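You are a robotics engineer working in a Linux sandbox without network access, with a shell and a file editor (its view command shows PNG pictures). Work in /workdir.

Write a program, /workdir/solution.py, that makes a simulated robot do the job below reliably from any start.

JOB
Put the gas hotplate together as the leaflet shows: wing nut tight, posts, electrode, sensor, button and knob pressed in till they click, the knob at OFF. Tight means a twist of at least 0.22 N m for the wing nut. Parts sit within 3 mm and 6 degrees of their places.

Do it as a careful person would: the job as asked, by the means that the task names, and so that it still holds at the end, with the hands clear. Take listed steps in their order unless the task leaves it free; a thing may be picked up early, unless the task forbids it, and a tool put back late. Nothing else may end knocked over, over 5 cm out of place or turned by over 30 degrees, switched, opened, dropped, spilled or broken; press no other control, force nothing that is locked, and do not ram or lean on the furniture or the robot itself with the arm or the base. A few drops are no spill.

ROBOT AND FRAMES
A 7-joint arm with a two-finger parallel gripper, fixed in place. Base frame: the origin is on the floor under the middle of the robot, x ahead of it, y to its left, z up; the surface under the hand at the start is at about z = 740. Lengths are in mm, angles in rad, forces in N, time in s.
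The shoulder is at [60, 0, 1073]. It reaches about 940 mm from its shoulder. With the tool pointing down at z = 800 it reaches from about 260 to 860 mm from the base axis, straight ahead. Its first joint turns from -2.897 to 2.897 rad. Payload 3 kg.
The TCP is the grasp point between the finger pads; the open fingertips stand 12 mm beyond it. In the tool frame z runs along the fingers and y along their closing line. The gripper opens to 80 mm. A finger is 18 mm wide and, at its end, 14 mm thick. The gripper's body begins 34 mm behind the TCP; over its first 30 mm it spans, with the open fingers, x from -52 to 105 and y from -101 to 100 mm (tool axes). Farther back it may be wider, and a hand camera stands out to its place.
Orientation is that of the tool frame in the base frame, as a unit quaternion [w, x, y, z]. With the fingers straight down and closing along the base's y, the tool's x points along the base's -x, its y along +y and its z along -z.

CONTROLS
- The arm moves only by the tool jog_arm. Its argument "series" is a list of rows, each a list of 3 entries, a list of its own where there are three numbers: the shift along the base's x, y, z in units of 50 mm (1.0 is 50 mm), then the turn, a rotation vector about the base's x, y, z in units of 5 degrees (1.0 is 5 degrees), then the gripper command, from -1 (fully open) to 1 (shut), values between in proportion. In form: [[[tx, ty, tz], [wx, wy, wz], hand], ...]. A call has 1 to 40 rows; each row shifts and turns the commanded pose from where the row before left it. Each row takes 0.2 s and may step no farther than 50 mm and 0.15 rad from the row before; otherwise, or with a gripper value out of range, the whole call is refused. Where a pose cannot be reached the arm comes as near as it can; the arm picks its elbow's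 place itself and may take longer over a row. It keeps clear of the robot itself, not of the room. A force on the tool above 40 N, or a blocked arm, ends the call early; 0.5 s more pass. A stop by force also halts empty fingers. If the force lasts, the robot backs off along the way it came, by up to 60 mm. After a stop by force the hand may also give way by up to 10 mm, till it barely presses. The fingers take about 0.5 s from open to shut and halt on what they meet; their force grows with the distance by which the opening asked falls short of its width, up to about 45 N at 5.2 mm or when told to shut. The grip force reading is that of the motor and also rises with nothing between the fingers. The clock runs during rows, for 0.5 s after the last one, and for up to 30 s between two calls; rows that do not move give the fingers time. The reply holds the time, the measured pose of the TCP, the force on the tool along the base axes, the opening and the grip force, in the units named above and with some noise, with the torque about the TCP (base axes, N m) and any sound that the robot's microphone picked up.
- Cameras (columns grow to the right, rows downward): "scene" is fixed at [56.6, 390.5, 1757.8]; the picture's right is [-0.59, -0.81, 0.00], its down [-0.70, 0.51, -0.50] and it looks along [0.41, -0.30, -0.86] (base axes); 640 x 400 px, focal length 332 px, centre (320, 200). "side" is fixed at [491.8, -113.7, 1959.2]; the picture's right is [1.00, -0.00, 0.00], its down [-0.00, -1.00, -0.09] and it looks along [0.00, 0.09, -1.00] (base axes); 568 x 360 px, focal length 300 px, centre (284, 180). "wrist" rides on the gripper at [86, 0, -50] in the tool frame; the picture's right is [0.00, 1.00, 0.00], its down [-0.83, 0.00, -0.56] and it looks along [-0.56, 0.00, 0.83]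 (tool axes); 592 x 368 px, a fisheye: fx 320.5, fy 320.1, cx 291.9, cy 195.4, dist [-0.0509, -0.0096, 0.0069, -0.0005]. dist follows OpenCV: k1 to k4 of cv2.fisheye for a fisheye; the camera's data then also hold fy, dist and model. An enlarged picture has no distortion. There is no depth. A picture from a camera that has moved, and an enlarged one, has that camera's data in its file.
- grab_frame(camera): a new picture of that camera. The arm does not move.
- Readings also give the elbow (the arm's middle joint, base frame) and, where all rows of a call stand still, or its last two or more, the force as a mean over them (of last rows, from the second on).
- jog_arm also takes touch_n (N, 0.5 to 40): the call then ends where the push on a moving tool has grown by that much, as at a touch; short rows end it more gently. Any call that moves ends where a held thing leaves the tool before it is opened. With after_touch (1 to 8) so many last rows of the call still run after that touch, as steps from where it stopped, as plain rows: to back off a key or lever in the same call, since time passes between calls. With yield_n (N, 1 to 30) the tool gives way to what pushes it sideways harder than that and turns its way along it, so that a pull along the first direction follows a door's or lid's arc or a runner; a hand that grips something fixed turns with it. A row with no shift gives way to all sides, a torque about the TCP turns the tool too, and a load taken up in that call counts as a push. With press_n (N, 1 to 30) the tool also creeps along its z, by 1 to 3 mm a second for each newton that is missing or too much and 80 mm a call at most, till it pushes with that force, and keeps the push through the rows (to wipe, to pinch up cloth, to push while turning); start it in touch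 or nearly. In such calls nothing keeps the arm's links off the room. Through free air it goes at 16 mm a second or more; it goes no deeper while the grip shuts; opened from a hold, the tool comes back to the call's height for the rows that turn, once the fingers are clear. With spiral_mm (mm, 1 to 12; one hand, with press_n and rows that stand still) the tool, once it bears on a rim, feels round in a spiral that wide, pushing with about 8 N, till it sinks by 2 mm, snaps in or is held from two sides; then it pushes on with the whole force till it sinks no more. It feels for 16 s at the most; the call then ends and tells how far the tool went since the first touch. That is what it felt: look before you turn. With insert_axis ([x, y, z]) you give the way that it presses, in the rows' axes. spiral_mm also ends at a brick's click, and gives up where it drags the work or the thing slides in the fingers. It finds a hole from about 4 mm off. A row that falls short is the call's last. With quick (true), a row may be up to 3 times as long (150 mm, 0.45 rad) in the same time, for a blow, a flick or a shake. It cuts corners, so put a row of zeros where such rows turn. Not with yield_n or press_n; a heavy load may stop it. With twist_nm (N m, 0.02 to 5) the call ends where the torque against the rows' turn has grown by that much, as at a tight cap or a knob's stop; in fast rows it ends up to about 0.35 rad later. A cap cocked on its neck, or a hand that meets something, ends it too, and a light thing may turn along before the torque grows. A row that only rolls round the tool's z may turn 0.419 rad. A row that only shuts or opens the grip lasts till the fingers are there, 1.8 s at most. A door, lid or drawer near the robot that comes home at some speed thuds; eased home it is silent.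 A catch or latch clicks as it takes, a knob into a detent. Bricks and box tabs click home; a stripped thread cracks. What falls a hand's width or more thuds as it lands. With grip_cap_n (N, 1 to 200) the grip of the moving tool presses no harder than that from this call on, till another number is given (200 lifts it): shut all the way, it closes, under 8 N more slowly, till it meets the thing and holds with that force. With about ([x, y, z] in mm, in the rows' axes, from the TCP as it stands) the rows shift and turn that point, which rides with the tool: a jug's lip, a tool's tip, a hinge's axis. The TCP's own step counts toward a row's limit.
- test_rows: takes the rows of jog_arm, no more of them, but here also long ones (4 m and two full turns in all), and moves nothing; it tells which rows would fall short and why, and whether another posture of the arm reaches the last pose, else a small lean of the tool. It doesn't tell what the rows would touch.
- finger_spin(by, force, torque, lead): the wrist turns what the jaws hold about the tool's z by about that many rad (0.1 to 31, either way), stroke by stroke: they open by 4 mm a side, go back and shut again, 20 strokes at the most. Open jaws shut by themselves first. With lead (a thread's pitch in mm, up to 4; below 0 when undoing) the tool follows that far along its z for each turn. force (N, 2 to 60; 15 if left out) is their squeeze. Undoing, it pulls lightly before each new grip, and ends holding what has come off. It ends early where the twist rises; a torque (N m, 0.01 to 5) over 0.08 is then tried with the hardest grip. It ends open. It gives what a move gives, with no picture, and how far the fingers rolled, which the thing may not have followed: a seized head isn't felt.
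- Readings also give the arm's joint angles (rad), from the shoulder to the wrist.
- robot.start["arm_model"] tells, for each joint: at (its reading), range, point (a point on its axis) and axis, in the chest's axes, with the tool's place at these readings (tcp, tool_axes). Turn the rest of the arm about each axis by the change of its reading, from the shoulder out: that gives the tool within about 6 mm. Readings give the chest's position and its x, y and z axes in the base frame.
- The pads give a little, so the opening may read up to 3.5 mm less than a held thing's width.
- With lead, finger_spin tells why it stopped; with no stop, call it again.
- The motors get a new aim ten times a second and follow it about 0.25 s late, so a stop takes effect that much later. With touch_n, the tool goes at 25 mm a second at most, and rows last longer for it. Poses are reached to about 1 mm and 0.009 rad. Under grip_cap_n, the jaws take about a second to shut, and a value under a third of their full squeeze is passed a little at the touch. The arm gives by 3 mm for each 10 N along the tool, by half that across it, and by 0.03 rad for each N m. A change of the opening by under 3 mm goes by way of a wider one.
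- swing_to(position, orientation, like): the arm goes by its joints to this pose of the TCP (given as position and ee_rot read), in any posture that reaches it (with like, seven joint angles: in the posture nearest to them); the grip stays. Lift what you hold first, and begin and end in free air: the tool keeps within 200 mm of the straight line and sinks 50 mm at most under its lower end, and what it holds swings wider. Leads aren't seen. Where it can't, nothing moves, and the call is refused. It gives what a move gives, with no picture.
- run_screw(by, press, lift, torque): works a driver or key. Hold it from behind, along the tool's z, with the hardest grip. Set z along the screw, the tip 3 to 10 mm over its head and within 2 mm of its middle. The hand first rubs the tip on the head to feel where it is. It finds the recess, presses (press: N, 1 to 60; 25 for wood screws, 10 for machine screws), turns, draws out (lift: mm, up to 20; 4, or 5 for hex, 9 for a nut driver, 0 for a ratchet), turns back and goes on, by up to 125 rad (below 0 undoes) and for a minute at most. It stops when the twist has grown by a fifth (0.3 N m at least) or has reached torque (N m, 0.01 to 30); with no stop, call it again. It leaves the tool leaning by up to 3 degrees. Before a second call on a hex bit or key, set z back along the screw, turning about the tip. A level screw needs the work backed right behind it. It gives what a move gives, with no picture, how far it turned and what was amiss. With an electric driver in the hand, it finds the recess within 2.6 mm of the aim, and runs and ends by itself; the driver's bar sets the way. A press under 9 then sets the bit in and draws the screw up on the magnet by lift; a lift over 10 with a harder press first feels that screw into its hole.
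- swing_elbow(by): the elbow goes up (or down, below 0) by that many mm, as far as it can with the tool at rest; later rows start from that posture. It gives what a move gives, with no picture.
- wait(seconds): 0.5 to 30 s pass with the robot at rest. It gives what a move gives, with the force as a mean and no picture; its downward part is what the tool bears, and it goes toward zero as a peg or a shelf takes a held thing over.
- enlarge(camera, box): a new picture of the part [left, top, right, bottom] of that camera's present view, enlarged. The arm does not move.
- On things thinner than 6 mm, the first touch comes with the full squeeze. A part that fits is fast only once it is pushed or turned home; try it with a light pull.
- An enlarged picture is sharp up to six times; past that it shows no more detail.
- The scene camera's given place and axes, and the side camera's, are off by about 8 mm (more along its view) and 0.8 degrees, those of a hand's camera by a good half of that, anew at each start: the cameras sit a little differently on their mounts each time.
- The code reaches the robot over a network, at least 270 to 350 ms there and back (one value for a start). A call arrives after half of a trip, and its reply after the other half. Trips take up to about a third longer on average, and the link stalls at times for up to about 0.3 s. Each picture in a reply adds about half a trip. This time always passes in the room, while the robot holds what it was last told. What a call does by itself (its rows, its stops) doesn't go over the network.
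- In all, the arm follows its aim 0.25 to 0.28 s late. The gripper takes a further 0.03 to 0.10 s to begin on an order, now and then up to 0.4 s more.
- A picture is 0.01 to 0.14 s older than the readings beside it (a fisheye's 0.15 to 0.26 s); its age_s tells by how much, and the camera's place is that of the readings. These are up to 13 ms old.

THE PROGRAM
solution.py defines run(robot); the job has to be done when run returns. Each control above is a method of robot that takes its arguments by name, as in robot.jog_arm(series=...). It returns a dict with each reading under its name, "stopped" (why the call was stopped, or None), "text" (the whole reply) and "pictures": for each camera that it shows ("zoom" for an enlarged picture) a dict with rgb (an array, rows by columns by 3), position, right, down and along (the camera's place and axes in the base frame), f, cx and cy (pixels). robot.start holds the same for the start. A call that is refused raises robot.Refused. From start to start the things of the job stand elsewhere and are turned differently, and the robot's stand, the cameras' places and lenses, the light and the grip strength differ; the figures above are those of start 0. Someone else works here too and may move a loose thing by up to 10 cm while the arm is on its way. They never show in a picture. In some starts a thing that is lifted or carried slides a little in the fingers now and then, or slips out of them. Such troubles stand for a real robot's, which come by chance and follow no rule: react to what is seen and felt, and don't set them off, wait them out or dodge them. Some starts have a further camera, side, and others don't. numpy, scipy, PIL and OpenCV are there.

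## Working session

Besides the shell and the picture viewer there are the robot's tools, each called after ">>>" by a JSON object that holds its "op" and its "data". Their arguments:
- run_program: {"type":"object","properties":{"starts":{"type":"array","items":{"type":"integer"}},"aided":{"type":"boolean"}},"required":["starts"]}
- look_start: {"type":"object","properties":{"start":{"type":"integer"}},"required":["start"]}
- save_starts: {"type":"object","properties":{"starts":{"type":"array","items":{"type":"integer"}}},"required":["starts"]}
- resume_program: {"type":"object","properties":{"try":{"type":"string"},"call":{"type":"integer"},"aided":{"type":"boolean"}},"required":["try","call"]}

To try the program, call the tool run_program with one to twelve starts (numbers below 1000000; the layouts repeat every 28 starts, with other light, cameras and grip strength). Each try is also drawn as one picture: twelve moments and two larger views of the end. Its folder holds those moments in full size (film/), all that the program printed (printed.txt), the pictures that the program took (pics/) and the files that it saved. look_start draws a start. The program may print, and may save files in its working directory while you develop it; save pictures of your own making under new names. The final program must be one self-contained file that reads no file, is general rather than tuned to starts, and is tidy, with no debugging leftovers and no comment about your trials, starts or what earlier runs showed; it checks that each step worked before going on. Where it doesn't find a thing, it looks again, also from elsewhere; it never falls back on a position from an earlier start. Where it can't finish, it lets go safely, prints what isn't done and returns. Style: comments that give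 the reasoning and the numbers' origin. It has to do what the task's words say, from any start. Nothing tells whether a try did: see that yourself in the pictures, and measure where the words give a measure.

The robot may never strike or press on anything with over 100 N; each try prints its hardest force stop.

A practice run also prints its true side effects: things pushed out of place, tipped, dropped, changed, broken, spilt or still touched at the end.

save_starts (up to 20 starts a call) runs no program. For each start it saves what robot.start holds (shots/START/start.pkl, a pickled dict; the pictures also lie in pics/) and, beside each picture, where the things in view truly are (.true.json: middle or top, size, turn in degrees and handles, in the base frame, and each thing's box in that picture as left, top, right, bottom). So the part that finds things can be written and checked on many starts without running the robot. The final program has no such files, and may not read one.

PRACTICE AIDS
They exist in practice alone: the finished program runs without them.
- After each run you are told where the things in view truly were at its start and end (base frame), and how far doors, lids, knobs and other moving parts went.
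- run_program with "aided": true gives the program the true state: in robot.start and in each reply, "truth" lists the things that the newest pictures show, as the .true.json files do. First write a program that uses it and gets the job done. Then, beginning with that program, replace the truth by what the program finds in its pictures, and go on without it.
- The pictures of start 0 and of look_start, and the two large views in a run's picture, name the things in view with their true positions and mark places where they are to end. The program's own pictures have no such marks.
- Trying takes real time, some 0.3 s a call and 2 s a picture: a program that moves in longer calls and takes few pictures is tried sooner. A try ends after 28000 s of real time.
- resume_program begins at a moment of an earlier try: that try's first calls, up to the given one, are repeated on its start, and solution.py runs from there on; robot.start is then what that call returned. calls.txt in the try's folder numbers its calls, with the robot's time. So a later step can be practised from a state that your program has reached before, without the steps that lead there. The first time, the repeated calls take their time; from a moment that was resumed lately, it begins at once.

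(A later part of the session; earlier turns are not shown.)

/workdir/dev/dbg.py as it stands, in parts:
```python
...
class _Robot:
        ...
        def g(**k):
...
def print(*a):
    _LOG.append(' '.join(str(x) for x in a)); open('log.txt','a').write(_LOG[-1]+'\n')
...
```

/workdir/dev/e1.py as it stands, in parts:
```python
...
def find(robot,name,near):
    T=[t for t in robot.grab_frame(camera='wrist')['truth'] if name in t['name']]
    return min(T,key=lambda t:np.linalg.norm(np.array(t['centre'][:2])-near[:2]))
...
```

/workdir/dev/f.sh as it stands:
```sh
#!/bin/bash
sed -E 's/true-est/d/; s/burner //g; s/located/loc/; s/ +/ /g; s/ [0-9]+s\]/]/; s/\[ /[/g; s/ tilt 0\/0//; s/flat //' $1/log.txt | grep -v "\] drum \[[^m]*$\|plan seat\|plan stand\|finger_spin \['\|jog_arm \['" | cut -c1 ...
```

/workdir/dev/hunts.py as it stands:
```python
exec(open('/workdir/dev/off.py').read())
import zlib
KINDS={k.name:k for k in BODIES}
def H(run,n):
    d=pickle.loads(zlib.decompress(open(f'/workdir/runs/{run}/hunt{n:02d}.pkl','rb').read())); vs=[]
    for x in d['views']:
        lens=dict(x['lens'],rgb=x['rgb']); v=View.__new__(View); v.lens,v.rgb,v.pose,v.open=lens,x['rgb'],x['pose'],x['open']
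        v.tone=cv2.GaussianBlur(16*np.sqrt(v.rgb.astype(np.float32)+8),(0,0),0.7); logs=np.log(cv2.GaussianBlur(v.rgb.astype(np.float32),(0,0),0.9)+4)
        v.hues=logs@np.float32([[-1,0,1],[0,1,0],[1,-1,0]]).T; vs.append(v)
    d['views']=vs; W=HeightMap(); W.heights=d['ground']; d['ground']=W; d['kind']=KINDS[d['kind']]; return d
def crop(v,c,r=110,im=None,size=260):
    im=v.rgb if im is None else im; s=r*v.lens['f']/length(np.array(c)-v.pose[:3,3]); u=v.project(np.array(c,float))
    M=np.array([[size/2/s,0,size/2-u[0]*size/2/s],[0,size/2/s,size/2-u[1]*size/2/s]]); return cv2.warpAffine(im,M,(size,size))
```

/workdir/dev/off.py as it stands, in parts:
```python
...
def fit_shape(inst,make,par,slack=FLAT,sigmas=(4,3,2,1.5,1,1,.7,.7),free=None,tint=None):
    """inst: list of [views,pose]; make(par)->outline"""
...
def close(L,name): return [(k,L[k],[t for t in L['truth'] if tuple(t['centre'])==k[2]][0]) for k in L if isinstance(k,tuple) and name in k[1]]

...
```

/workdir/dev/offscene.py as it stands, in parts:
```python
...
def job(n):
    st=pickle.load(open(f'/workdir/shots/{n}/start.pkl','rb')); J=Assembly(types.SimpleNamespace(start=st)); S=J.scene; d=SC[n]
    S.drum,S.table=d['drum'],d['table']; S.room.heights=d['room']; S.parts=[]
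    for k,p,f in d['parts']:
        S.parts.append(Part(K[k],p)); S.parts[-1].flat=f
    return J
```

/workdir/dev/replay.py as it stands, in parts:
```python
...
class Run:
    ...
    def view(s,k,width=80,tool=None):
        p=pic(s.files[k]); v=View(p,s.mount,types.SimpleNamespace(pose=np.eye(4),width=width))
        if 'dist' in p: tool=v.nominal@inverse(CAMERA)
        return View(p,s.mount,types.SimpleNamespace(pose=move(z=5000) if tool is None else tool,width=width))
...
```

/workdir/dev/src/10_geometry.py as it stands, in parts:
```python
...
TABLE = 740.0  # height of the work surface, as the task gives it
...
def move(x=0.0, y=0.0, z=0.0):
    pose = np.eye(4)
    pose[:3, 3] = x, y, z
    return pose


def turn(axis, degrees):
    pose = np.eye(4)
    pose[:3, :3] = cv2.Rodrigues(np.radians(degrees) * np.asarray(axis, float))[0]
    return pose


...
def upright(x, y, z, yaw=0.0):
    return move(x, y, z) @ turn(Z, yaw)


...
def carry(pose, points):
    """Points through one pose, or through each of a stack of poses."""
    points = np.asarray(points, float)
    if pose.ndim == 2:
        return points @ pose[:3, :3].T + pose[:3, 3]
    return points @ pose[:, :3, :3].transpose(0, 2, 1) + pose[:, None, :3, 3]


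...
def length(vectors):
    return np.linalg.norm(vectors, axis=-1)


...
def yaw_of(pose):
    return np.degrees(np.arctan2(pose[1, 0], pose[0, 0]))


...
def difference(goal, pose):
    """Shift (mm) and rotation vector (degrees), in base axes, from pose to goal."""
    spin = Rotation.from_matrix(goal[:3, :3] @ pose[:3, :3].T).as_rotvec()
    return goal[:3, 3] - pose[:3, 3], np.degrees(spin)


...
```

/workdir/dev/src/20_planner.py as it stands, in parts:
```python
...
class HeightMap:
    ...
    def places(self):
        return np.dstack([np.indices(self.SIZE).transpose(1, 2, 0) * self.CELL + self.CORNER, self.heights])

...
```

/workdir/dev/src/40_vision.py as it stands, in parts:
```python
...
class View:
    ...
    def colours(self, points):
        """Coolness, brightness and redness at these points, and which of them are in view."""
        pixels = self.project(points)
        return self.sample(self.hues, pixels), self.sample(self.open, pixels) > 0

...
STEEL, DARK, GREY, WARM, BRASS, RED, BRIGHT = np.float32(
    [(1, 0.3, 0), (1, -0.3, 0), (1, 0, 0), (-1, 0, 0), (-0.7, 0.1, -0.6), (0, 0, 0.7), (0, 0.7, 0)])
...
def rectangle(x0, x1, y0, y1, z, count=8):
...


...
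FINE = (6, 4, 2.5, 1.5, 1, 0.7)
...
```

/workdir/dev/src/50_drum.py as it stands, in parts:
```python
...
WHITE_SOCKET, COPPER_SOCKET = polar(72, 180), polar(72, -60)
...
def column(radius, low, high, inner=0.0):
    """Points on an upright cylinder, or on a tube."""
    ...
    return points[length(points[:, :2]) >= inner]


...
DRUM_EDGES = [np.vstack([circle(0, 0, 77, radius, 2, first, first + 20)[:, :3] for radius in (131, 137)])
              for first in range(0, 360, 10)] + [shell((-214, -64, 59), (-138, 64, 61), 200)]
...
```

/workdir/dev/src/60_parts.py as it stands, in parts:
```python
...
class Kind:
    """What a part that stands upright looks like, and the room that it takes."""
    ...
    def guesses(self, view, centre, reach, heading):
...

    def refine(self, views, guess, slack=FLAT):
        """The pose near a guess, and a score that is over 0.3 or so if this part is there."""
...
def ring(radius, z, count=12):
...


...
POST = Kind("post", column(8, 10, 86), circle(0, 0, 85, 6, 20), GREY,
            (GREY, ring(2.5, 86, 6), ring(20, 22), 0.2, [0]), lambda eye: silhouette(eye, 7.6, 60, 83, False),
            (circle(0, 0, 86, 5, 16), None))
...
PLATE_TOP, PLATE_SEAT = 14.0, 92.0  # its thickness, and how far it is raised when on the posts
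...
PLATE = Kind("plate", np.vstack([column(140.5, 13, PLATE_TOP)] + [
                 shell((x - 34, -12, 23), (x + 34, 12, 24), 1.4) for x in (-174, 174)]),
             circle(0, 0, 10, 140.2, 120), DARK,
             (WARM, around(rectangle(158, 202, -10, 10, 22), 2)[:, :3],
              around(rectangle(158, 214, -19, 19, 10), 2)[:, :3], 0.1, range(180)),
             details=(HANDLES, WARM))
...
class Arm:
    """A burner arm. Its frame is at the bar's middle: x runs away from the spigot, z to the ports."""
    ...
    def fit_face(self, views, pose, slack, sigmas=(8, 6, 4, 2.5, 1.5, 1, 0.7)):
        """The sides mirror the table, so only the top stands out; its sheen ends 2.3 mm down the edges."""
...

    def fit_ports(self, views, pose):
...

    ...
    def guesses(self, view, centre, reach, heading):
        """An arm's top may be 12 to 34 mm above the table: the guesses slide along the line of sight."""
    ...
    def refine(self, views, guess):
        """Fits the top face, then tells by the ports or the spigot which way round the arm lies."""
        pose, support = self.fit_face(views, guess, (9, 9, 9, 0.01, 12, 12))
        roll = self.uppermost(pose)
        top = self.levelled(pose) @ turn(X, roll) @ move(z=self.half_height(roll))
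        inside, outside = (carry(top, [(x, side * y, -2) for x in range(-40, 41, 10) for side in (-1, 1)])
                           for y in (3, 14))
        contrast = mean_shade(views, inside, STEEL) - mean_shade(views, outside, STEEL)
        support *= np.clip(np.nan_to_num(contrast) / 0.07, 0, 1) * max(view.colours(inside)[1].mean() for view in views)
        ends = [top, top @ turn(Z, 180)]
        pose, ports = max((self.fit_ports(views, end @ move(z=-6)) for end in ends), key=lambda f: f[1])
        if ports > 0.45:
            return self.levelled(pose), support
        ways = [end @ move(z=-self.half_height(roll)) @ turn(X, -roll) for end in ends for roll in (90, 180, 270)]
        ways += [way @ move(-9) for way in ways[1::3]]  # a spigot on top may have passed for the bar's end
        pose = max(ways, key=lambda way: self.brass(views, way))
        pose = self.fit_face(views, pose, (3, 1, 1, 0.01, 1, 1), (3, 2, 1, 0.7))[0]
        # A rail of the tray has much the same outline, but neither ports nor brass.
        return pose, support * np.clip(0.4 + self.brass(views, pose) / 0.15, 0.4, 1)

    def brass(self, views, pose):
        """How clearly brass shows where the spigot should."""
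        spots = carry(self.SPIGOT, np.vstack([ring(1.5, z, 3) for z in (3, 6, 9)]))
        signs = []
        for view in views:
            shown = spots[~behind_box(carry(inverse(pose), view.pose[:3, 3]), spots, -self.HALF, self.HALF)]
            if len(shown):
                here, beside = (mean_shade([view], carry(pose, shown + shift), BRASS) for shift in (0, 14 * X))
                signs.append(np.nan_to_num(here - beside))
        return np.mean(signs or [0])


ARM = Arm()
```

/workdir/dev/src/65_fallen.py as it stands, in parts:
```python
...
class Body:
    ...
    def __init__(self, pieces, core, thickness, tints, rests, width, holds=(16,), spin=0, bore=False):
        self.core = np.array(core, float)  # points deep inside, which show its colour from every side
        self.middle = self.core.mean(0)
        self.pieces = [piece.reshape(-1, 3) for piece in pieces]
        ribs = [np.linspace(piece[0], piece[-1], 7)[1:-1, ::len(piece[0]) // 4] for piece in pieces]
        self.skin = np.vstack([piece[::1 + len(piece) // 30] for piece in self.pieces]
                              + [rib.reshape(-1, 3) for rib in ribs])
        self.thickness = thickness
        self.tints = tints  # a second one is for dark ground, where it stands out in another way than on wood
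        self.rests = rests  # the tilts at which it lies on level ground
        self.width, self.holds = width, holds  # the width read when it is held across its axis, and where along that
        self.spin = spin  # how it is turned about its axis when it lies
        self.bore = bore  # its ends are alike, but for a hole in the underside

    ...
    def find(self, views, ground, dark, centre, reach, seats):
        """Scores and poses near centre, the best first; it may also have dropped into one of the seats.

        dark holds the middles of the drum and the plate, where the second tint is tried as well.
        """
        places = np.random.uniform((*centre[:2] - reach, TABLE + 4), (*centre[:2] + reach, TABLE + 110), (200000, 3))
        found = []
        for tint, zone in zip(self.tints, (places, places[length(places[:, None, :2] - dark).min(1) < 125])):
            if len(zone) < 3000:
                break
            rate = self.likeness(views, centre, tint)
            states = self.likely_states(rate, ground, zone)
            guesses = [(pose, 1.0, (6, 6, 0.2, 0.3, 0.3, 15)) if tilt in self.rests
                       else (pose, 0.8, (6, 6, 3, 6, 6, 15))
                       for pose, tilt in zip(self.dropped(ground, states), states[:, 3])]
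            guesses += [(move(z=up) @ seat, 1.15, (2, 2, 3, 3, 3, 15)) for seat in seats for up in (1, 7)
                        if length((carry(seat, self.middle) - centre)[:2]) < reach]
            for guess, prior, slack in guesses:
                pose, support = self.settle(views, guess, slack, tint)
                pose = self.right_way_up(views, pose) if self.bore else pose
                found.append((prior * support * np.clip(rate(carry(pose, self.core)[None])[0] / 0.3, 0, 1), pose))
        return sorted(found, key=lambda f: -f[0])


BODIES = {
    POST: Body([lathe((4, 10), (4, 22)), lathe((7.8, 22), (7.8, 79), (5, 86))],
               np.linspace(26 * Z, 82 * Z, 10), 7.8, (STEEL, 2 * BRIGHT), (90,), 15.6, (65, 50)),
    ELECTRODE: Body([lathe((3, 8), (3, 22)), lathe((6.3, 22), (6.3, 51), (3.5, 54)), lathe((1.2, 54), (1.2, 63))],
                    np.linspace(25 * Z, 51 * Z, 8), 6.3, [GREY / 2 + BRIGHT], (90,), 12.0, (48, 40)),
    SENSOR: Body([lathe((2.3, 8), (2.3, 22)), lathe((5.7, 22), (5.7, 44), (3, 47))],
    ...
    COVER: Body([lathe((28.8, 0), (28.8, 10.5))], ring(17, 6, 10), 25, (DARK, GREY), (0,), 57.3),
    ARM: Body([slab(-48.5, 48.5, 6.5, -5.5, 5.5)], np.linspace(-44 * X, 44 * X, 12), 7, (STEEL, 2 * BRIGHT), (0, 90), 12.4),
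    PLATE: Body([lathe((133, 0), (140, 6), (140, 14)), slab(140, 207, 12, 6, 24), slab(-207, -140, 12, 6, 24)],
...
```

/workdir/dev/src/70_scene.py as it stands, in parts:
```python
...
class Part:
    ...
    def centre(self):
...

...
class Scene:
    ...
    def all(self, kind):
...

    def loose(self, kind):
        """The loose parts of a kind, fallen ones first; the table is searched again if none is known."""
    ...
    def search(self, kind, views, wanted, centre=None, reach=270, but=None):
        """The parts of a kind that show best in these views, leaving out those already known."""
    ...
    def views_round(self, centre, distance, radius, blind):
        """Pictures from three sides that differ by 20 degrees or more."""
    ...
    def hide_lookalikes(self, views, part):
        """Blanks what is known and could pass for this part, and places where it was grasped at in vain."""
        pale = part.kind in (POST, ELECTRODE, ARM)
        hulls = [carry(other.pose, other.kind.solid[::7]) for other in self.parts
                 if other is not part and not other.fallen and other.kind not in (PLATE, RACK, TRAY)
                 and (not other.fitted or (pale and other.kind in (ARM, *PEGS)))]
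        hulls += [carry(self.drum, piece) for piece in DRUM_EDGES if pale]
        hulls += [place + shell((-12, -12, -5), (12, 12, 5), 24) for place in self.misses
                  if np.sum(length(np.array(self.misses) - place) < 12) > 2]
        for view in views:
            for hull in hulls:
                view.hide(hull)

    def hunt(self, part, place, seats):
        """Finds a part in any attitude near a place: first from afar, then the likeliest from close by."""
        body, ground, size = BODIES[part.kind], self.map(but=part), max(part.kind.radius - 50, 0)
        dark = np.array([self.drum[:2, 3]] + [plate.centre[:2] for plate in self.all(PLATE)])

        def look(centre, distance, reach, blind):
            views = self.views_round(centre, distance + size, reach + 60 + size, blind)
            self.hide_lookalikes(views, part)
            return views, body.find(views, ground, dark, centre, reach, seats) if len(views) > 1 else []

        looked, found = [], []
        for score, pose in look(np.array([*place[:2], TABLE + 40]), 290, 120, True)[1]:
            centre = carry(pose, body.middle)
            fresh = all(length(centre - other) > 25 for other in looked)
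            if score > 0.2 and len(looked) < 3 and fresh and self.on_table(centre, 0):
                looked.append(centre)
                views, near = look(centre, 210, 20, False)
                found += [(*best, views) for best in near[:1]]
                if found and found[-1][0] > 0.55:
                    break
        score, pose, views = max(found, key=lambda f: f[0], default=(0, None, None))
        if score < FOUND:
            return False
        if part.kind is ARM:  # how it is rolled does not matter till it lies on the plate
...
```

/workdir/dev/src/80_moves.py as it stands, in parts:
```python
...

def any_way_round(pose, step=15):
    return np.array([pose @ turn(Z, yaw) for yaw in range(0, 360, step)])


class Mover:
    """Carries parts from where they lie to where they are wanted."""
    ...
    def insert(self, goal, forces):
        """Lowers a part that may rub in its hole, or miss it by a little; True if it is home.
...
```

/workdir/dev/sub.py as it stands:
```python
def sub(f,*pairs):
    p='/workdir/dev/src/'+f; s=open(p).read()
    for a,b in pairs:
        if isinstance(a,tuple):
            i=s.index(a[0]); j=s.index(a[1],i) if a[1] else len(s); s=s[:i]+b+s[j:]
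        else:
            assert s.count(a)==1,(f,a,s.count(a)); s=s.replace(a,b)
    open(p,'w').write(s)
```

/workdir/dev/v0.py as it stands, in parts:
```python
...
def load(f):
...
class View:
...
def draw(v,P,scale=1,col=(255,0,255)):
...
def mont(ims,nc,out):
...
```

```bash
cd /workdir; dev/f.sh runs/042_start14 100 | sed -n '/arm 1: done/,/arm 2: done/p;/arm 4: done/,$p' | grep -v "find\|swing_to" | sed 's/arm //g' | awk '{printf "%s |", $0} NR%3==0{print ""}'; cat > /tmp/a1.py <<'E'
exec(open('/workdir/dev/hunts.py').read())
ims=[]
for n in (16,19,18):
    d=H('042_start14',n)
    ims+=[cv2.resize(v.rgb*(0.5+0.5*v.open[...,None]),(400,400)) for v in d['views']]
mont(ims,3)
E
python3 /tmp/a1.py
```

```text
1: done | [113] loc [-211. -326. 8.] roll 270 True  | [113] grasp cost 1.2 tilt 0 open 38  |
 [118] held w 12.1 | [124] lower 1.5 N gap -0.3 [0.3 -0.1 1.4] w 12.1 | [126] plan bed |
 [126] grasp cost 2.6 tilt 65 open 39  | [134] held w 13.2 | [137] lower 3.0 N gap 1.9 [-0.5 -0.1 -1.5] w 13.2 |
 [138] lower 1.5 N gap -1.3 [-0.5 0.7 0.1] w 13.2 | [144] loc [5. 396. 25.] roll 0 False  | [144] grasp cost 0.5 tilt 6 open 39  |
 [149] held w 13.1 |2: the part slipped out of the fingers | [150] DROP hand [5. 395. 58.] from [6. 395. 33.] |
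 [160] search 130 1 | [164] loc [5. 395. 25.] roll 0 False  | [164] grasp cost 0.4 tilt 7 open 39  |
 [169] held w 13.1 |2: the part slipped out of the fingers | [172] DROP hand [-0. -66. 180.] from [6. 394. 33.] |
 [186] search 130 0 | [235] loc [47. 250. 18.] roll 180 False  | [235] plan bed |
 [235] grasp cost 5.7 tilt 3 open 39  | [239] held w 13.0 | [244] lower 1.5 N gap 8.7 [0.8 0.1 0.8] w 13.0 |
 [250] loc [7. 391. 26.] roll 0 False  | [250] grasp cost 0.4 tilt 7 open 39  | [255] held w 13.1 |
 [261] lower 4.0 N gap 0.6 [-0.1 -0.3 0.6] w 13.1 |2: done |4: done |
 [357] loc [119. -192. 21.] roll 0 False  | [357] plan drag | [357] drag cost 7.1 tilt 0 [23. -30.3 -0. ] |
 [361] lower 2.0 N gap 0.3 [-0.6 -0.2 1. ] w 0.1 | [362] press [0. 2.2 4.1] | [368] loc [185. -21. 8.] roll 270 True  |
 [368] plan drag | [368] drag cost 18.7 tilt 0 [-5.9 -119.9 0. ] | [372] lower 2.0 N gap 0.1 [0. 0.8 0.3] w 0.1 |
 [373] press [0.8 0.3 3.3] | [379] loc [139. -216. 12.] roll 270 False  | [379] plan bed |
 [379] grasp cost 7.1 tilt 5 open 21  | [384] held w 12.1 | [390] lower 1.5 N gap -0.2 [0.4 0.2 0.8] w 12.0 |
 [396] loc [7. 390. 22.] roll 270 True  | [396] grasp cost 1.1 tilt 12 open 38  | [401] held w 11.8 |
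5: the part slipped out of the fingers | [402] DROP hand [7. 390. 55.] from [7. 390. 30.] | [412] search 130 1 |
 [416] loc [-10. 387. 22.] roll 270 True  | [416] grasp cost 1.5 tilt 0 open 38  | [421] held w 12.0 |
 [427] lower 1.5 N gap -0.6 [0.2 0.3 1.1] w 11.9 | [429] plan bed | [429] grasp cost 2.6 tilt 65 open 39  |
 [437] held w 13.0 | [441] lower 1.5 N gap -0.5 [-1.4 0.6 -0.2] w 13.0 | [447] loc [8. 391. 26.] roll 0 False  |
 [447] grasp cost 0.6 tilt 6 open 39  | [452] held w 13.3 |5: the part slipped out of the fingers |
 [455] DROP hand [-52. -27. 179.] from [8. 390. 34.] | [469] search 130 0 | [504] loc [48. 227. 12.] roll 180 False  |
 [504] plan bed | [504] grasp cost 5.6 tilt 9 open 39  | [508] held w 12.3 |
 [513] lower 1.5 N gap -2.4 [-0.3 -0.6 0.9] w 12.3 | [519] loc [7. 391. 22.] roll 90 True  | [519] grasp cost 1.1 tilt 12 open 38  |
 [524] held w 11.9 |5: the part slipped out of the fingers | [527] DROP hand [-45. 361. 127.] from [7. 391. 30.] |
 [537] search 130 1 | [541] loc [-61. 321. 22.] roll 90 False  | [541] plan bed |
 [541] grasp cost 5.4 tilt 1 open 38  | [546] held w 11.9 | [551] lower 1.5 N gap 0.9 [0. -0.3 0.4] w 11.8 |
 [557] loc [9. 391. 22.] roll 90 True  | [557] grasp cost 1.0 tilt 12 open 38  | [562] held w 11.9 |
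 [568] lower 1.5 N gap -0.5 [0.1 -1. -0.1] w 11.9 | [570] plan bed | [570] grasp cost 2.4 tilt 65 open 39  |
 [578] held w 12.9 |5: the part slipped out of the fingers | [581] DROP hand [-38. 381. 130.] from [-37. 381. 80.] |
 [591] search 130 1 | [595] search 20 0 |!!! OVER BUDGET |
 [672] end cpu 345 mem 312 |
```

View /tmp/a.png

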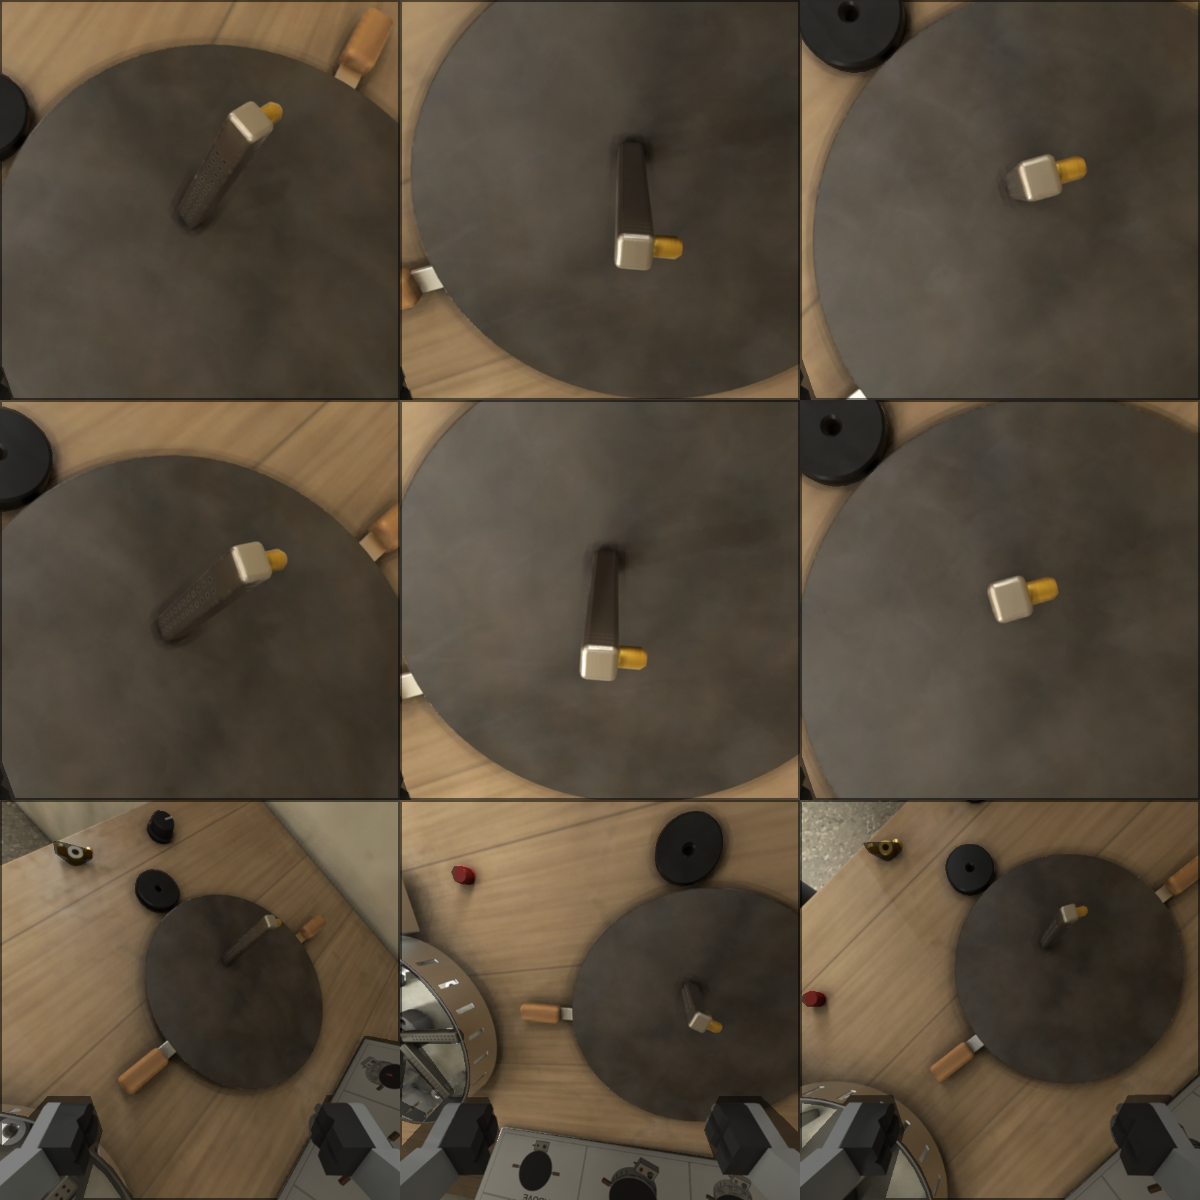

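```bash
cd /workdir; cat > /tmp/a2.py <<'E'
exec(open('/workdir/dev/hunts.py').read())
B=BODIES[ARM]; T=np.array([545,-7,798.])
ims=[]
for n in (1,8,9,2):
    d=H('042_start15',n)
    for name,t in (('2B',2*BRIGHT),('2W',2*WARM),('3W+B',3*WARM+BRIGHT),('W+B',2*WARM+2*BRIGHT)):
        B.tints=(STEEL,t); t0=time.time()
        F=B.find(d['views'],d['ground'],d['dark'],d['centre'],d['reach'] if n!=2 else 45,d['seats'])
        near=[f for f in F if length(carry(f[1],B.middle)-T)<20]
        print(n,name,'best %.2f'%F[0][0],carry(F[0][1],B.middle)-T,'near',('%.2f %s %s'%(near[0][0],carry(near[0][1],B.middle)-T,near[0][1][:3,0].round(2)*10)) if near else None,'%.0fs'%(time.time()-t0))
    if n in(8,9):
      for v in d['views']:
        im=(v.rgb*(0.7+0.8*v.open[...,None])).clip(0,255).astype(np.uint8)
        ims.append(cv2.resize(draw(v,partial(contour,B.pieces),(near or F)[0][1],im),(420,420)))
mont(ims,3)
E
python3 /tmp/a2.py
```

```text
1 2B best 0.30 [ 37.  -36.5  13.3] near None 2s
1 2W best 0.41 [ 3.  -0.9  0.7] near 0.41 [ 3.  -0.9  0.7] [ 6.1 -3.5 -7.1] 2s
1 3W+B best 0.35 [-11.9   8.1  19.3] near None 2s
1 W+B best 0.31 [ 37.  -36.7  13.2] near None 2s
8 2B best 0.25 [  2.3 -53.4  24.6] near None 2s
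8 2W best 0.08 [-29.6 -52.5   4.7] near None 2s
8 3W+B best 0.17 [-25.9 -43.7  -1.1] near None 2s
8 W+B best 0.34 [  5.6 -52.1  26.9] near 0.09 [ 4.6 13.5  0.3] [ 6.4 -1.2 -7.5] 2s
9 2B best 0.20 [  1.7 -56.5  14.5] near None 2s
9 2W best 0.24 [ 6.9 -3.8 -2.6] near 0.24 [ 6.9 -3.8 -2.6] [ 5.8 -3.3 -7.4] 2s
9 3W+B best 0.17 [ 29.3 -43.1  13.3] near None 2s
9 W+B best 0.16 [  3.9 -57.5  12.2] near None 2s
2 2B best 0.22 [ 88.6 -47.2  40.2] near None 2s
2 2W best 0.45 [ 3.2 -0.7  1.6] near 0.45 [ 3.2 -0.7  1.6] [ 6.1 -3.5 -7.1] 2s
2 3W+B best 0.21 [-4.4  3.3 25.4] near None 2s
2 W+B best 0.23 [ 88.7 -47.2  40.2] near None 2s
```

View /tmp/a.png

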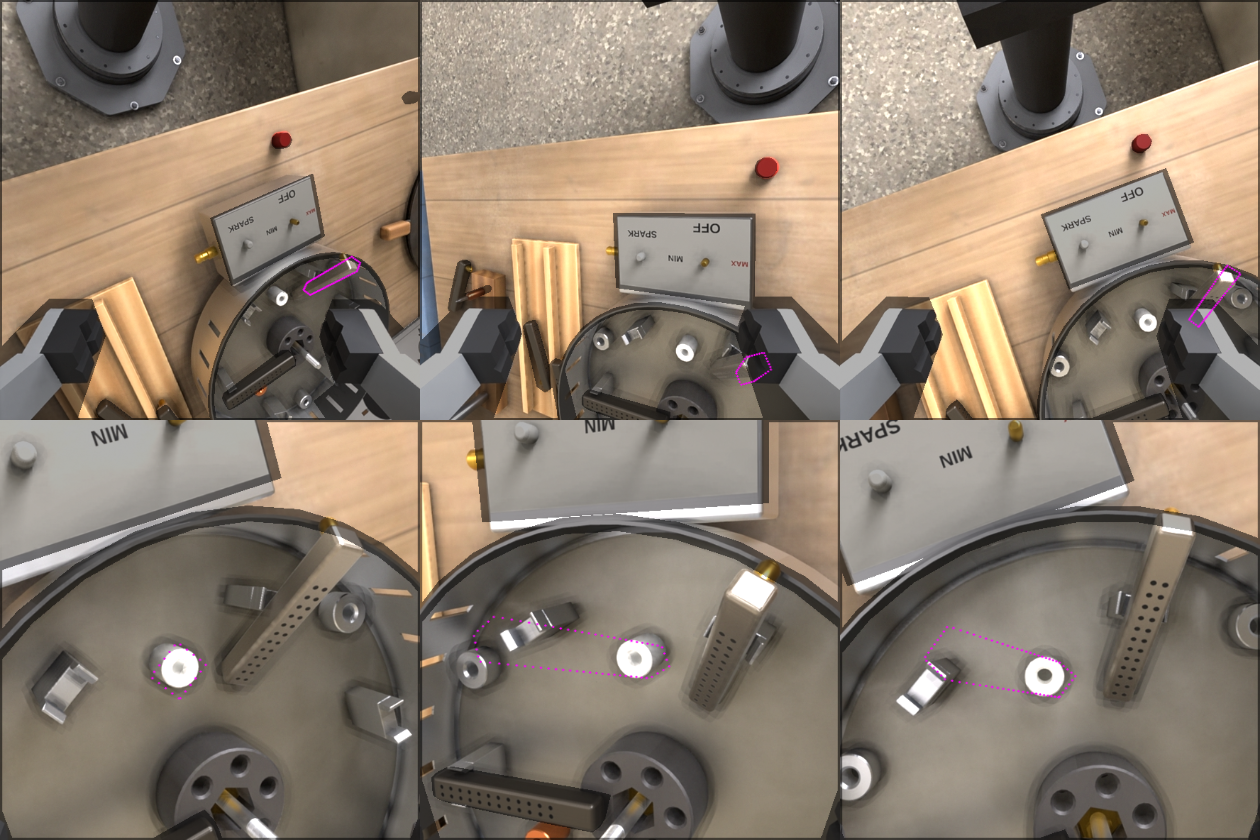

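```bash
cd /workdir; cp -r dev/src dev/src_042; cat > /tmp/a3.py <<'E'
exec(open('/workdir/dev/hunts.py').read())
def still(run,n):
    d=pickle.loads(zlib.decompress(open(f'/workdir/runs/{run}/still{n:04d}.pkl','rb').read())); x=d['views'][0]
    lens=dict(x['lens'],rgb=x['rgb']); v=View.__new__(View); v.lens,v.rgb,v.pose,v.open=lens,x['rgb'],x['pose'],x['open']
    v.tone=cv2.GaussianBlur(16*np.sqrt(v.rgb.astype(np.float32)+8),(0,0),0.7); logs=np.log(cv2.GaussianBlur(v.rgb.astype(np.float32),(0,0),0.9)+4)
    v.hues=logs@np.float32([[-1,0,1],[0,1,0],[1,-1,0]]).T; return v,d['pose']
v1,P=still('042_start15',115); v2,P=still('042_start15',127)
for x in range(-40,41,8):
    p,s=ARM.fit_face([v1,v2],P@move(x),(9,9,9,.01,12,12),(4,2.5,1.5,1,.7)); print(x,'%.2f'%s,difference(p,P)[0],['%.2f'%ARM.fit_ports([v1,v2],p@turn(Z,y))[1] for y in (0,180)])
L=load(3); print([k for k in L][:30])
E
python3 /tmp/a3.py; ls dev/e*.py; grep -l "ARM.refine" dev/*.py /tmp/*.py
```

```text
-40 0.24 [  0.7 -37.7   4.4] ['0.26', '0.11']
-32 0.20 [ -0.5 -31.2  -3.4] ['0.36', '0.15']
-24 0.23 [ -0.2 -25.2  -2.8] ['0.43', '0.20']
-16 0.32 [ -0.1 -12.8   0.2] ['0.55', '0.37']
-8 0.33 [-0.2 -7.  -0.1] ['0.62', '0.43']
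0 0.30 [-0.2 -0.1 -0.1] ['0.68', '0.50']
8 0.35 [-0.1  6.4  0.9] ['0.72', '0.57']
16 0.30 [-0.2  9.9 -0.2] ['0.72', '0.62']
24 0.47 [-0.1 22.3  1.9] ['0.67', '0.71']
32 0.57 [-0.2 28.3  0.2] ['0.67', '0.79']
40 0.31 [-0.7 41.9 -1.8] ['0.34', '0.67']
['high', 'cal', 'drum', 'mount', 'survey', 'truth', ('close', 'burner arm', (np.float64(521.0), np.float64(-468.0), np.float64(747.0))), ('close', 'spark electrode', (np.float64(548.0), np.float64(-381.0), np.float64(776.0))), ('close', 'burner arm', (np.float64(402.0), np.float64(-350.0), np.float64(747.0))), ('close', 'burner arm', (np.float64(785.0), np.float64(-260.0), np.float64(747.0))), ('close', 'burner arm', (np.float64(649.0), np.float64(-250.0), np.float64(762.0))), ('close', 'burner arm', (np.float64(384.0), np.float64(-238.0), np.float64(747.0))), ('close', 'burner arm', (np.float64(796.0), np.float64(-3.0), np.float64(747.0))), ('close', 'burner hub', (np.float64(405.0), np.float64(172.0), np.float64(754.0))), ('close', 'wing nut', (np.float64(371.0), np.float64(287.0), np.float64(749.0))), ('close', 'crepe plate', (np.float64(633.0), np.float64(350.0), np.float64(752.0))), ('close', 'burner cover', (np.float64(397.0), np.float64(499.0), np.float64(745.0)))]
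dev/e1.py
dev/e2.py
dev/e3.py
dev/e4.py
dev/e5.py
dev/e6.py
dev/e7.py
dev/e8.py
dev/ehead.py
/tmp/t.py
```

```bash
cd /workdir; cat > /tmp/p.py <<'E'
import sys; sys.path.insert(0,'/workdir/dev')
from sub import sub
sub('60_parts.py',
('''        pose, support = self.fit_face(views, guess, (9, 9, 9, 0.01, 12, 12))
''','''        pose, support = self.fit_face(views, guess, (9, 9, 9, 0.01, 12, 12))
        if support > 0.2:  # the flanks and the ports match anywhere along the bar, its ends at one place only
            slid = [self.fit_face(views, pose @ move(x), (9, 9, 9, 0.01, 12, 12), FINE) for x in range(-35, 36, 10)]
            pose, support = max((pose, support), *slid, key=lambda f: f[1])
'''),
('''        return np.mean(signs or [0])


ARM = Arm()
''','''        return np.mean(signs or [0])

    def stood(self, views, foot):
        """The pose of an arm that stands on either end on the plate, over this pose on the table."""
        ways = [way @ move(z=PLATE_TOP + 49) @ turn(Y, end) for way in any_way_round(foot, 90) for end in (90, -90)]
        return max(ways, key=lambda way: self.brass(views, way))


ARM = Arm()
# Of an arm that stands on the plate only the upper end shows, since its sides mirror the plate.
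END_FACE = rectangle(-6, 6, -6, 6, PLATE_TOP + 97, 6)
ARM_END = Kind("standing arm", END_FACE[:, :3], END_FACE, BRIGHT,
               (BRIGHT, ring(3, PLATE_TOP + 98), ring(13, PLATE_TOP + 98), 0.4, [0]), guess_turns=range(0, 90, 15))
'''))
sub('80_moves.py',('''def any_way_round(pose, step=15):
    return np.array([pose @ turn(Z, yaw) for yaw in range(0, 360, step)])


''',''))
sub('65_fallen.py',
('''        for tint, zone in zip(self.tints, (places, places[length(places[:, None, :2] - dark).min(1) < 125])):
''','''        on_dark = places[length(places[:, None, :2] - dark).min(1) < 125]
        for tint, zone in zip(self.tints, (places, on_dark, on_dark)):
'''),
('where the second tint is tried as well','where the further tints are tried as well'),
('# a second one is for dark ground, where it stands out in another way than on wood','# further ones are for dark ground, where it stands out in other ways than on wood'),
('''7, (STEEL, 2 * BRIGHT), (0, 90), 12.4),''','''7,
              (STEEL, 2 * BRIGHT, 2 * WARM), (90,), 12.4),  # a steep one mirrors the brown room'''))
sub('70_scene.py',
('''        hulls += [carry(self.drum, piece) for piece in DRUM_EDGES if pale]
''','''        hulls += [carry(self.drum, piece) for piece in DRUM_EDGES if pale]
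        if part.kind in (POST, ARM):
            hulls.append(carry(self.drum, column(10, 30, 41)[::7] + (*WHITE_SOCKET, 0)))
'''),
('''        looked, found = [], []
        for score, pose in look(np.array([*place[:2], TABLE + 40]), 290, 120, True)[1]:
''','''        looked, found = [], []
        views, likely = look(np.array([*place[:2], TABLE + 40]), 290, 120, True)
        if part.kind is ARM and self.find_standing(part, views):
            return True
        for score, pose in likely:
'''),
('''    def hunt(self, part, place, seats):
''','''    def find_standing(self, arm, views):
        """An arm that slips as it is lifted from its end may stay standing on the plate."""
        plate = self.loose(PLATE)[0]
        if len(views) > 1 and all(view.colours(plate.centre[None])[1][0] for view in views):
            for end in self.search(ARM_END, views, 1, plate.centre, 110, but=arm):
                views = self.views_round(end.centre - 30 * Z, 210, 90, False)
                foot, score = ARM_END.refine(views, end.pose)
                if len(views) > 1 and score > 0.5:
                    arm.pose, arm.rough, arm.flat = ARM.stood(views, foot), True, False
                    return True
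        return False

    def hunt(self, part, place, seats):
'''))
E
python3 /tmp/p.py; sed -n 1,104p dev/src/10_geometry.py
```

```text
import re
from collections import namedtuple
from contextlib import suppress
from functools import partial
from itertools import product

import cv2
import numpy as np
from scipy import ndimage
from scipy.spatial.transform import Rotation

X, Y, Z = np.eye(3)
TABLE = 740.0  # height of the work surface, as the task gives it


class Trouble(Exception):
    """A step did not work; its caller looks again and retries, or gives up."""


class Stuck(Trouble):
    """Trying again would not help."""


# ---------------------------------------------------------------- geometry
# Poses are 4 x 4 matrices in mm; angles are in degrees unless said otherwise.

def move(x=0.0, y=0.0, z=0.0):
    pose = np.eye(4)
    pose[:3, 3] = x, y, z
    return pose


def turn(axis, degrees):
    pose = np.eye(4)
    pose[:3, :3] = cv2.Rodrigues(np.radians(degrees) * np.asarray(axis, float))[0]
    return pose


def twist(six):
    """The pose of a shift (mm) and a rotation vector (degrees)."""
    return move(*six[:3]) @ turn(six[3:6], 1.0)


def upright(x, y, z, yaw=0.0):
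    return move(x, y, z) @ turn(Z, yaw)


def pointing_down(yaw=0.0, pitch=0.0, roll=0.0):
    """Tool orientation; at yaw 0 the camera is on the -x side, and pitch raises it."""
    return turn(Z, yaw) @ turn(Y, pitch) @ turn(X, roll) @ np.diag([-1.0, 1.0, -1.0, 1.0])


def carry(pose, points):
    """Points through one pose, or through each of a stack of poses."""
    points = np.asarray(points, float)
    if pose.ndim == 2:
        return points @ pose[:3, :3].T + pose[:3, 3]
    return points @ pose[:, :3, :3].transpose(0, 2, 1) + pose[:, None, :3, 3]


def inverse(pose):
    return np.linalg.inv(pose)


def length(vectors):
    return np.linalg.norm(vectors, axis=-1)


def unit(vectors):
    return vectors / (length(vectors)[..., None] + 1e-9)


def polar(radius, bearing):
    return radius * np.cos(np.radians(bearing)), radius * np.sin(np.radians(bearing))


def yaw_of(pose):
    return np.degrees(np.arctan2(pose[1, 0], pose[0, 0]))


def tilt_of(pose):
    return np.degrees(np.arccos(np.clip(pose[2, 2], -1, 1)))


def wrapped(degrees, period=360):
    return (degrees + period / 2) % period - period / 2


def difference(goal, pose):
    """Shift (mm) and rotation vector (degrees), in base axes, from pose to goal."""
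    spin = Rotation.from_matrix(goal[:3, :3] @ pose[:3, :3].T).as_rotvec()
    return goal[:3, 3] - pose[:3, 3], np.degrees(spin)


def shell(low, high, spacing):
    """Points on the faces of a box."""
    axes = [np.linspace(a, b, int(np.ceil((b - a) / spacing)) + 1) for a, b in zip(low, high)]
    faces = []
    for k in range(3):
        ends = [axis[[0, -1]] if j == k else axis for j, axis in enumerate(axes)]
        faces.append(np.stack(np.meshgrid(*ends), -1).reshape(-1, 3))
    return np.unique(np.concatenate(faces), axis=0)
```

```bash
cd /workdir; cat > /tmp/p.py <<'E'
import sys; sys.path.insert(0,'/workdir/dev')
from sub import sub
sub('65_fallen.py',('2 * WARM), (90,), 12.4)','2 * WARM), (0, 90), 12.4)'))
sub('10_geometry.py',('''def pointing_down(''','''def any_way_round(pose, step=15):
    return np.array([pose @ turn(Z, yaw) for yaw in range(0, 360, step)])


def pointing_down('''))
E
python3 /tmp/p.py; cat dev/offscene.py; cat > /tmp/a4.py <<'E'
exec(open('/workdir/dev/hunts.py').read())
for run,ns in (('042_start14',(13,15,16,18,19,21,22,5,9)),('042_start15',(19,24,28,32))):
  for n in ns:
    d=H(run,n); V=d['views']; c=np.array([*d['dark'][1],750]); t0=time.time()
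    G=sorted([g for v in V for g in ARM_END.guesses(v,c,130,0)],key=lambda g:-g[0])
    R=sorted([(ARM_END.refine(V,g)[::-1]) for s,g in G[:14] if length(g[:2,3]-c[:2])<110],key=lambda r:-r[0])
    print(run,n,[int(v.colours(c[None])[1][0]) for v in V],len(G),[('%.2f'%s,p[:2,3]) for s,p in R[:2]],'%.1f'%(time.time()-t0))
    if R and R[0][0]>.5: P=ARM.stood(V,R[0][1]); print('   ',P[:3,0],P[:3,2],P[:3,3])
E
python3 /tmp/a4.py
```

```text
exec(open('/workdir/dev/off.py').read())
SC=pickle.load(open('/workdir/dev/sc2.pkl','rb')); K={k.name:k for k,_ in LOOSE+tuple((p,1) for p in PEGS)}
def job(n):
    st=pickle.load(open(f'/workdir/shots/{n}/start.pkl','rb')); J=Assembly(types.SimpleNamespace(start=st)); S=J.scene; d=SC[n]
    S.drum,S.table=d['drum'],d['table']; S.room.heights=d['room']; S.parts=[]
    for k,p,f in d['parts']:
        S.parts.append(Part(K[k],p)); S.parts[-1].flat=f
    return J
042_start14 13 [1, 1, 1] 47 [('0.49', array([198.1, 623.8])), ('0.49', array([198.1, 623.8]))] 0.1
042_start14 15 [1, 1, 1] 37 [('0.66', array([265.3, 585.6])), ('0.56', array([197. , 624.1]))] 0.1
    [-0. -0. -1.] [-0.6  0.8  0. ] [265.3 585.6 803. ]
042_start14 16 [1, 1, 1] 21 [('0.34', array([197.4, 623.5])), ('0.33', array([197.5, 623.5]))] 0.1
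042_start14 18 [1, 1, 1] 46 [('0.47', array([198.3, 623.7])), ('0.46', array([198.3, 623.7]))] 0.1
042_start14 19 [1, 1, 1] 18 [('0.32', array([198.4, 623.5])), ('0.30', array([198.4, 623.5]))] 0.1
042_start14 21 [0, 1, 1] 17 [('0.05', array([190.6, 664.6])), ('0.02', array([134.9, 670.8]))] 0.0
042_start14 22 [1, 1, 1] 14 [('0.14', array([171.5, 616.4])), ('0.05', array([159.4, 630.5]))] 0.1
042_start14 5 [1, 1, 1] 43 [('0.05', array([286.3, 573.6])), ('0.02', array([198.6, 696.2]))] 0.0
042_start14 9 [1, 0, 0] 5 [('0.03', array([243.3, 605.8]))] 0.0
042_start15 19 [1, 1, 1] 52 [('0.01', array([622.4, 433.2])), ('0.01', array([644.3, 370.6]))] 0.1
042_start15 24 [0, 1, 1] 17 [('0.10', array([563.9, 398.1])), ('0.03', array([582.7, 373.8]))] 0.1
042_start15 28 [1, 0, 1] 27 [('0.07', array([617.9, 261.7])), ('0.05', array([632.2, 379. ]))] 0.1
042_start15 32 [1, 1, 1] 59 [('0.04', array([588.2, 288.1])), ('0.00', array([626.8, 456.4]))] 0.1
```

```bash
cd /workdir; cat > /tmp/a5.py <<'E'
exec(open('/workdir/dev/hunts.py').read())
ims=[];inst=[]
for n,xy in ((16,(198,623.6)),(19,(198,623.6)),(15,(265.3,585.6))):
    d=H('042_start14',n); V=d['views']
    p,s=max((ARM_END.refine(V,upright(*xy,TABLE,y)) for y in range(0,90,15)),key=lambda f:f[1])
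    if n!=15: inst.append([V,p])
    ims+=[crop(v,carry(p,(0,0,111)),25,draw(v,ARM_END.outline,p),200) for v in V]
mont(ims,3)
fit_shape(inst,lambda p:(lambda e:rectangle(-p['a'],p['a'],-p['b'],p['b'],p['z'],6)),dict(a=6,b=6,z=111),tint=BRIGHT)
E
python3 /tmp/a5.py
```

```text
{'a': 7.01, 'b': 6.29, 'z': 108.07} [0.64, 0.56]
```

View /tmp/a.png

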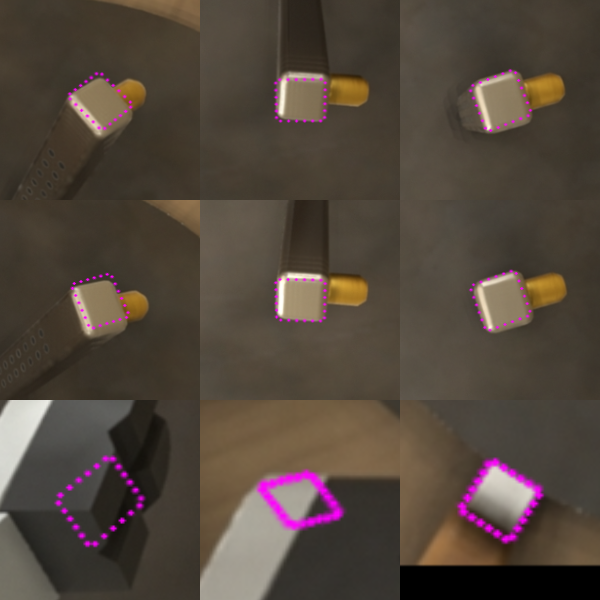

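```bash
cd /workdir; cat > /tmp/p.py <<'E'
import sys; sys.path.insert(0,'/workdir/dev')
from sub import sub
sub('60_parts.py',('rectangle(-6, 6, -6, 6, PLATE_TOP + 97, 6)','rectangle(-6.2, 6.2, -7, 7, PLATE_TOP + 94.5, 6)'),
('ring(3, PLATE_TOP + 98), ring(13, PLATE_TOP + 98), 0.4, [0]), guess_turns=range(0, 90, 15))','ring(3, PLATE_TOP + 97), ring(13, PLATE_TOP + 97), 0.4, [0]), guess_turns=range(0, 180, 15))'))
sub('70_scene.py',('self.search(ARM_END, views, 1,','self.search(ARM_END, views, 2,'),
('''                foot, score = ARM_END.refine(views, end.pose)
                if len(views) > 1 and score > 0.5:''','''                foot, score = max((ARM_END.refine(views, end.pose @ turn(Z, yaw)) for yaw in (0, 90)), key=lambda f: f[1])
                if len(views) > 1 and score > 0.4:'''),
('''        if len(views) > 1 and all(view.colours(plate.centre[None])[1][0] for view in views):''','''        if sum(view.colours(plate.centre[None])[1][0] for view in views) > 1:'''))
E
python3 /tmp/p.py; python3 /tmp/a4.py | cut -c1-130; cat > /tmp/a6.py <<'E'
import sys
src=sys.argv[1]
exec(open('/workdir/dev/offscene.py').read().replace("exec(open('/workdir/dev/off.py').read())","exec(open('/workdir/dev/off.py').read().replace('dev/src/','dev/%s/'))"%src))
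for n in (0,1,2,3,5,7,9,10):
    L=load(n); J=job(n); S=J.scene; out=[]
    for k,V,t in close(L,'burner arm'):
        p=min(S.all(ARM),key=lambda p:length(p.centre-t['centre']))
        f=S.search(ARM,V,1,p.centre,20,but=p)
        if not f: out.append('none'); continue
        e=length(carry(f[0].pose,(0,0,-5.5))-t['centre'])
        bad=[]
        for x in (-30,-18,18,30):
            g=upright(*f[0].pose[:3,3],yaw_of(f[0].pose))@move(x); q,s=ARM.refine(V,g)
            bad.append(s>.3 and (length(q[:3,3]-f[0].pose[:3,3])>3 or length(difference(q,f[0].pose)[1])>15))
        out.append('%.1f/%d'%(e,sum(bad)))
    t0=time.time(); S.parts=[p for p in S.parts if p.kind is not ARM]; F=S.search(ARM,L['survey'],6)
    T=[t for t in L['truth'] if 'burner arm' in t['name']]
    print(n,out,'survey',[round(min(length(carry(f.pose,(0,0,-5.5))-t['centre']) for t in T)) for f in F],'%.0fs'%(time.time()-t0))
E
python3 /tmp/a6.py src_042 > /tmp/o1 2>&1 & python3 /tmp/a6.py src; wait; cat /tmp/o1
```

```text
042_start14 13 [1, 1, 1] 61 [('0.75', array([197.8, 623.9])), ('0.75', array([197.8, 623.9]))] 0.1
    [ 0.  0. -1.] [ 0.3 -1.  -0. ] [197.8 623.9 803. ]
042_start14 15 [1, 1, 1] 60 [('0.72', array([197.5, 624.1])), ('0.71', array([197.5, 624.1]))] 0.1
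    [ 0.  0. -1.] [ 0.3 -1.  -0. ] [197.5 624.1 803. ]
042_start14 16 [1, 1, 1] 23 [('0.60', array([197.8, 624.5])), ('0.60', array([197.8, 624.5]))] 0.1
    [ 0.  0. -1.] [ 0.3 -1.  -0. ] [197.8 624.5 803. ]
042_start14 18 [1, 1, 1] 56 [('0.73', array([198. , 624.7])), ('0.51', array([197.2, 625. ]))] 0.1
    [-0.  0. -1.] [ 0.3 -1.  -0. ] [198.  624.7 803. ]
042_start14 19 [1, 1, 1] 20 [('0.53', array([197.8, 624. ])), ('0.52', array([197.8, 624. ]))] 0.1
    [-0.  0. -1.] [ 0.3 -0.9 -0. ] [197.8 624.  803. ]
042_start14 21 [0, 1, 1] 19 [('0.02', array([190.1, 672.9])), ('0.02', array([134.3, 673.9]))] 0.1
042_start14 22 [1, 1, 1] 20 [('0.04', array([171.5, 621.1])), ('0.03', array([164.5, 634.8]))] 0.1
042_start14 5 [1, 1, 1] 48 [('0.04', array([288.4, 574.5])), ('0.01', array([212.4, 667.5]))] 0.0
042_start14 9 [1, 0, 0] 11 [('0.08', array([217. , 583.8])), ('0.00', array([239.8, 610.6]))] 0.0
042_start15 19 [1, 1, 1] 59 [('0.01', array([554.5, 425.5])), ('0.00', array([684.4, 338.1]))] 0.1
042_start15 24 [0, 1, 1] 20 [('0.06', array([566.8, 399.6])), ('0.01', array([510.6, 379.7]))] 0.1
042_start15 28 [1, 0, 1] 27 [('0.04', array([616.7, 259.8])), ('0.02', array([612.5, 375.7]))] 0.1
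042_start15 32 [1, 1, 1] 64 [('0.01', array([589.4, 286.1])), ('0.01', array([628.5, 458.3]))] 0.1
0 ['2.0/0', '3.9/0', '0.6/0', '0.7/0', '1.7/0', '2.3/0'] survey [2, 4, 2, 12, 12, 9] 11s
1 ['2.7/0', '0.7/0', '1.8/0', '1.7/0', '1.5/0', '1.9/4'] survey [2, 4, 12, 13, 13, 11] 12s
2 ['2.8/0', '0.4/0', '1.2/2', '1.0/0', '2.6/0', '1.5/0'] survey [2, 2, 3, 13, 13, 11] 12s
3 ['1.0/0', '1.5/0', '1.0/0', '1.1/0', '1.6/0', 'none'] survey [1, 3, 2, 4, 3, 11] 11s
5 ['1.9/0', '1.6/0', '1.0/0', '1.1/0', '1.5/2', '1.5/0'] survey [2, 1, 4, 13, 14, 12] 12s
7 ['3.3/0', '1.2/0', '1.1/0', '0.7/0', '1.8/0', '1.1/0'] survey [1, 1, 0, 1, 2, 13] 10s
9 ['1.4/0', '1.5/0', '3.0/0', '2.0/0', '1.1/0', '1.8/0'] survey [2, 2, 2, 2, 1, 9] 10s
10 ['none', '4.6/0', '1.0/0', '0.8/0', '1.0/0', '1.7/0'] survey [2, 2, 3, 2, 1, 15] 11s
0 ['2.0/0', '4.0/0', '0.6/4', '0.7/2', '1.7/1', '2.3/0'] survey [2, 4, 2, 12, 12, 10] 7s
1 ['2.5/0', '0.7/0', '1.8/4', '1.7/4', '1.5/0', '1.9/1'] survey [2, 4, 12, 13, 43, 13] 7s
2 ['2.8/0', '0.4/3', '5.6/4', '1.0/0', '2.6/0', '1.5/0'] survey [2, 2, 3, 13, 13, 11] 7s
3 ['1.4/0', '1.5/0', '1.0/2', '1.1/4', '1.6/0', 'none'] survey [1, 3, 2, 4, 3, 11] 6s
5 ['1.8/0', '1.6/0', '1.0/3', '1.1/2', '1.5/4', '1.4/0'] survey [3, 1, 4, 13, 14, 12] 6s
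7 ['3.3/0', '0.8/0', '1.1/4', '0.7/0', '1.8/0', '1.1/2'] survey [1, 1, 1, 0, 2, 13] 6s
9 ['1.4/3', '1.5/0', '3.1/2', '2.0/0', '1.1/4', '1.8/0'] survey [2, 2, 2, 2, 1, 9] 6s
10 ['none', '4.6/2', '1.0/4', '0.8/0', '1.0/0', '1.7/0'] survey [2, 2, 3, 2, 15, 9] 7s
```

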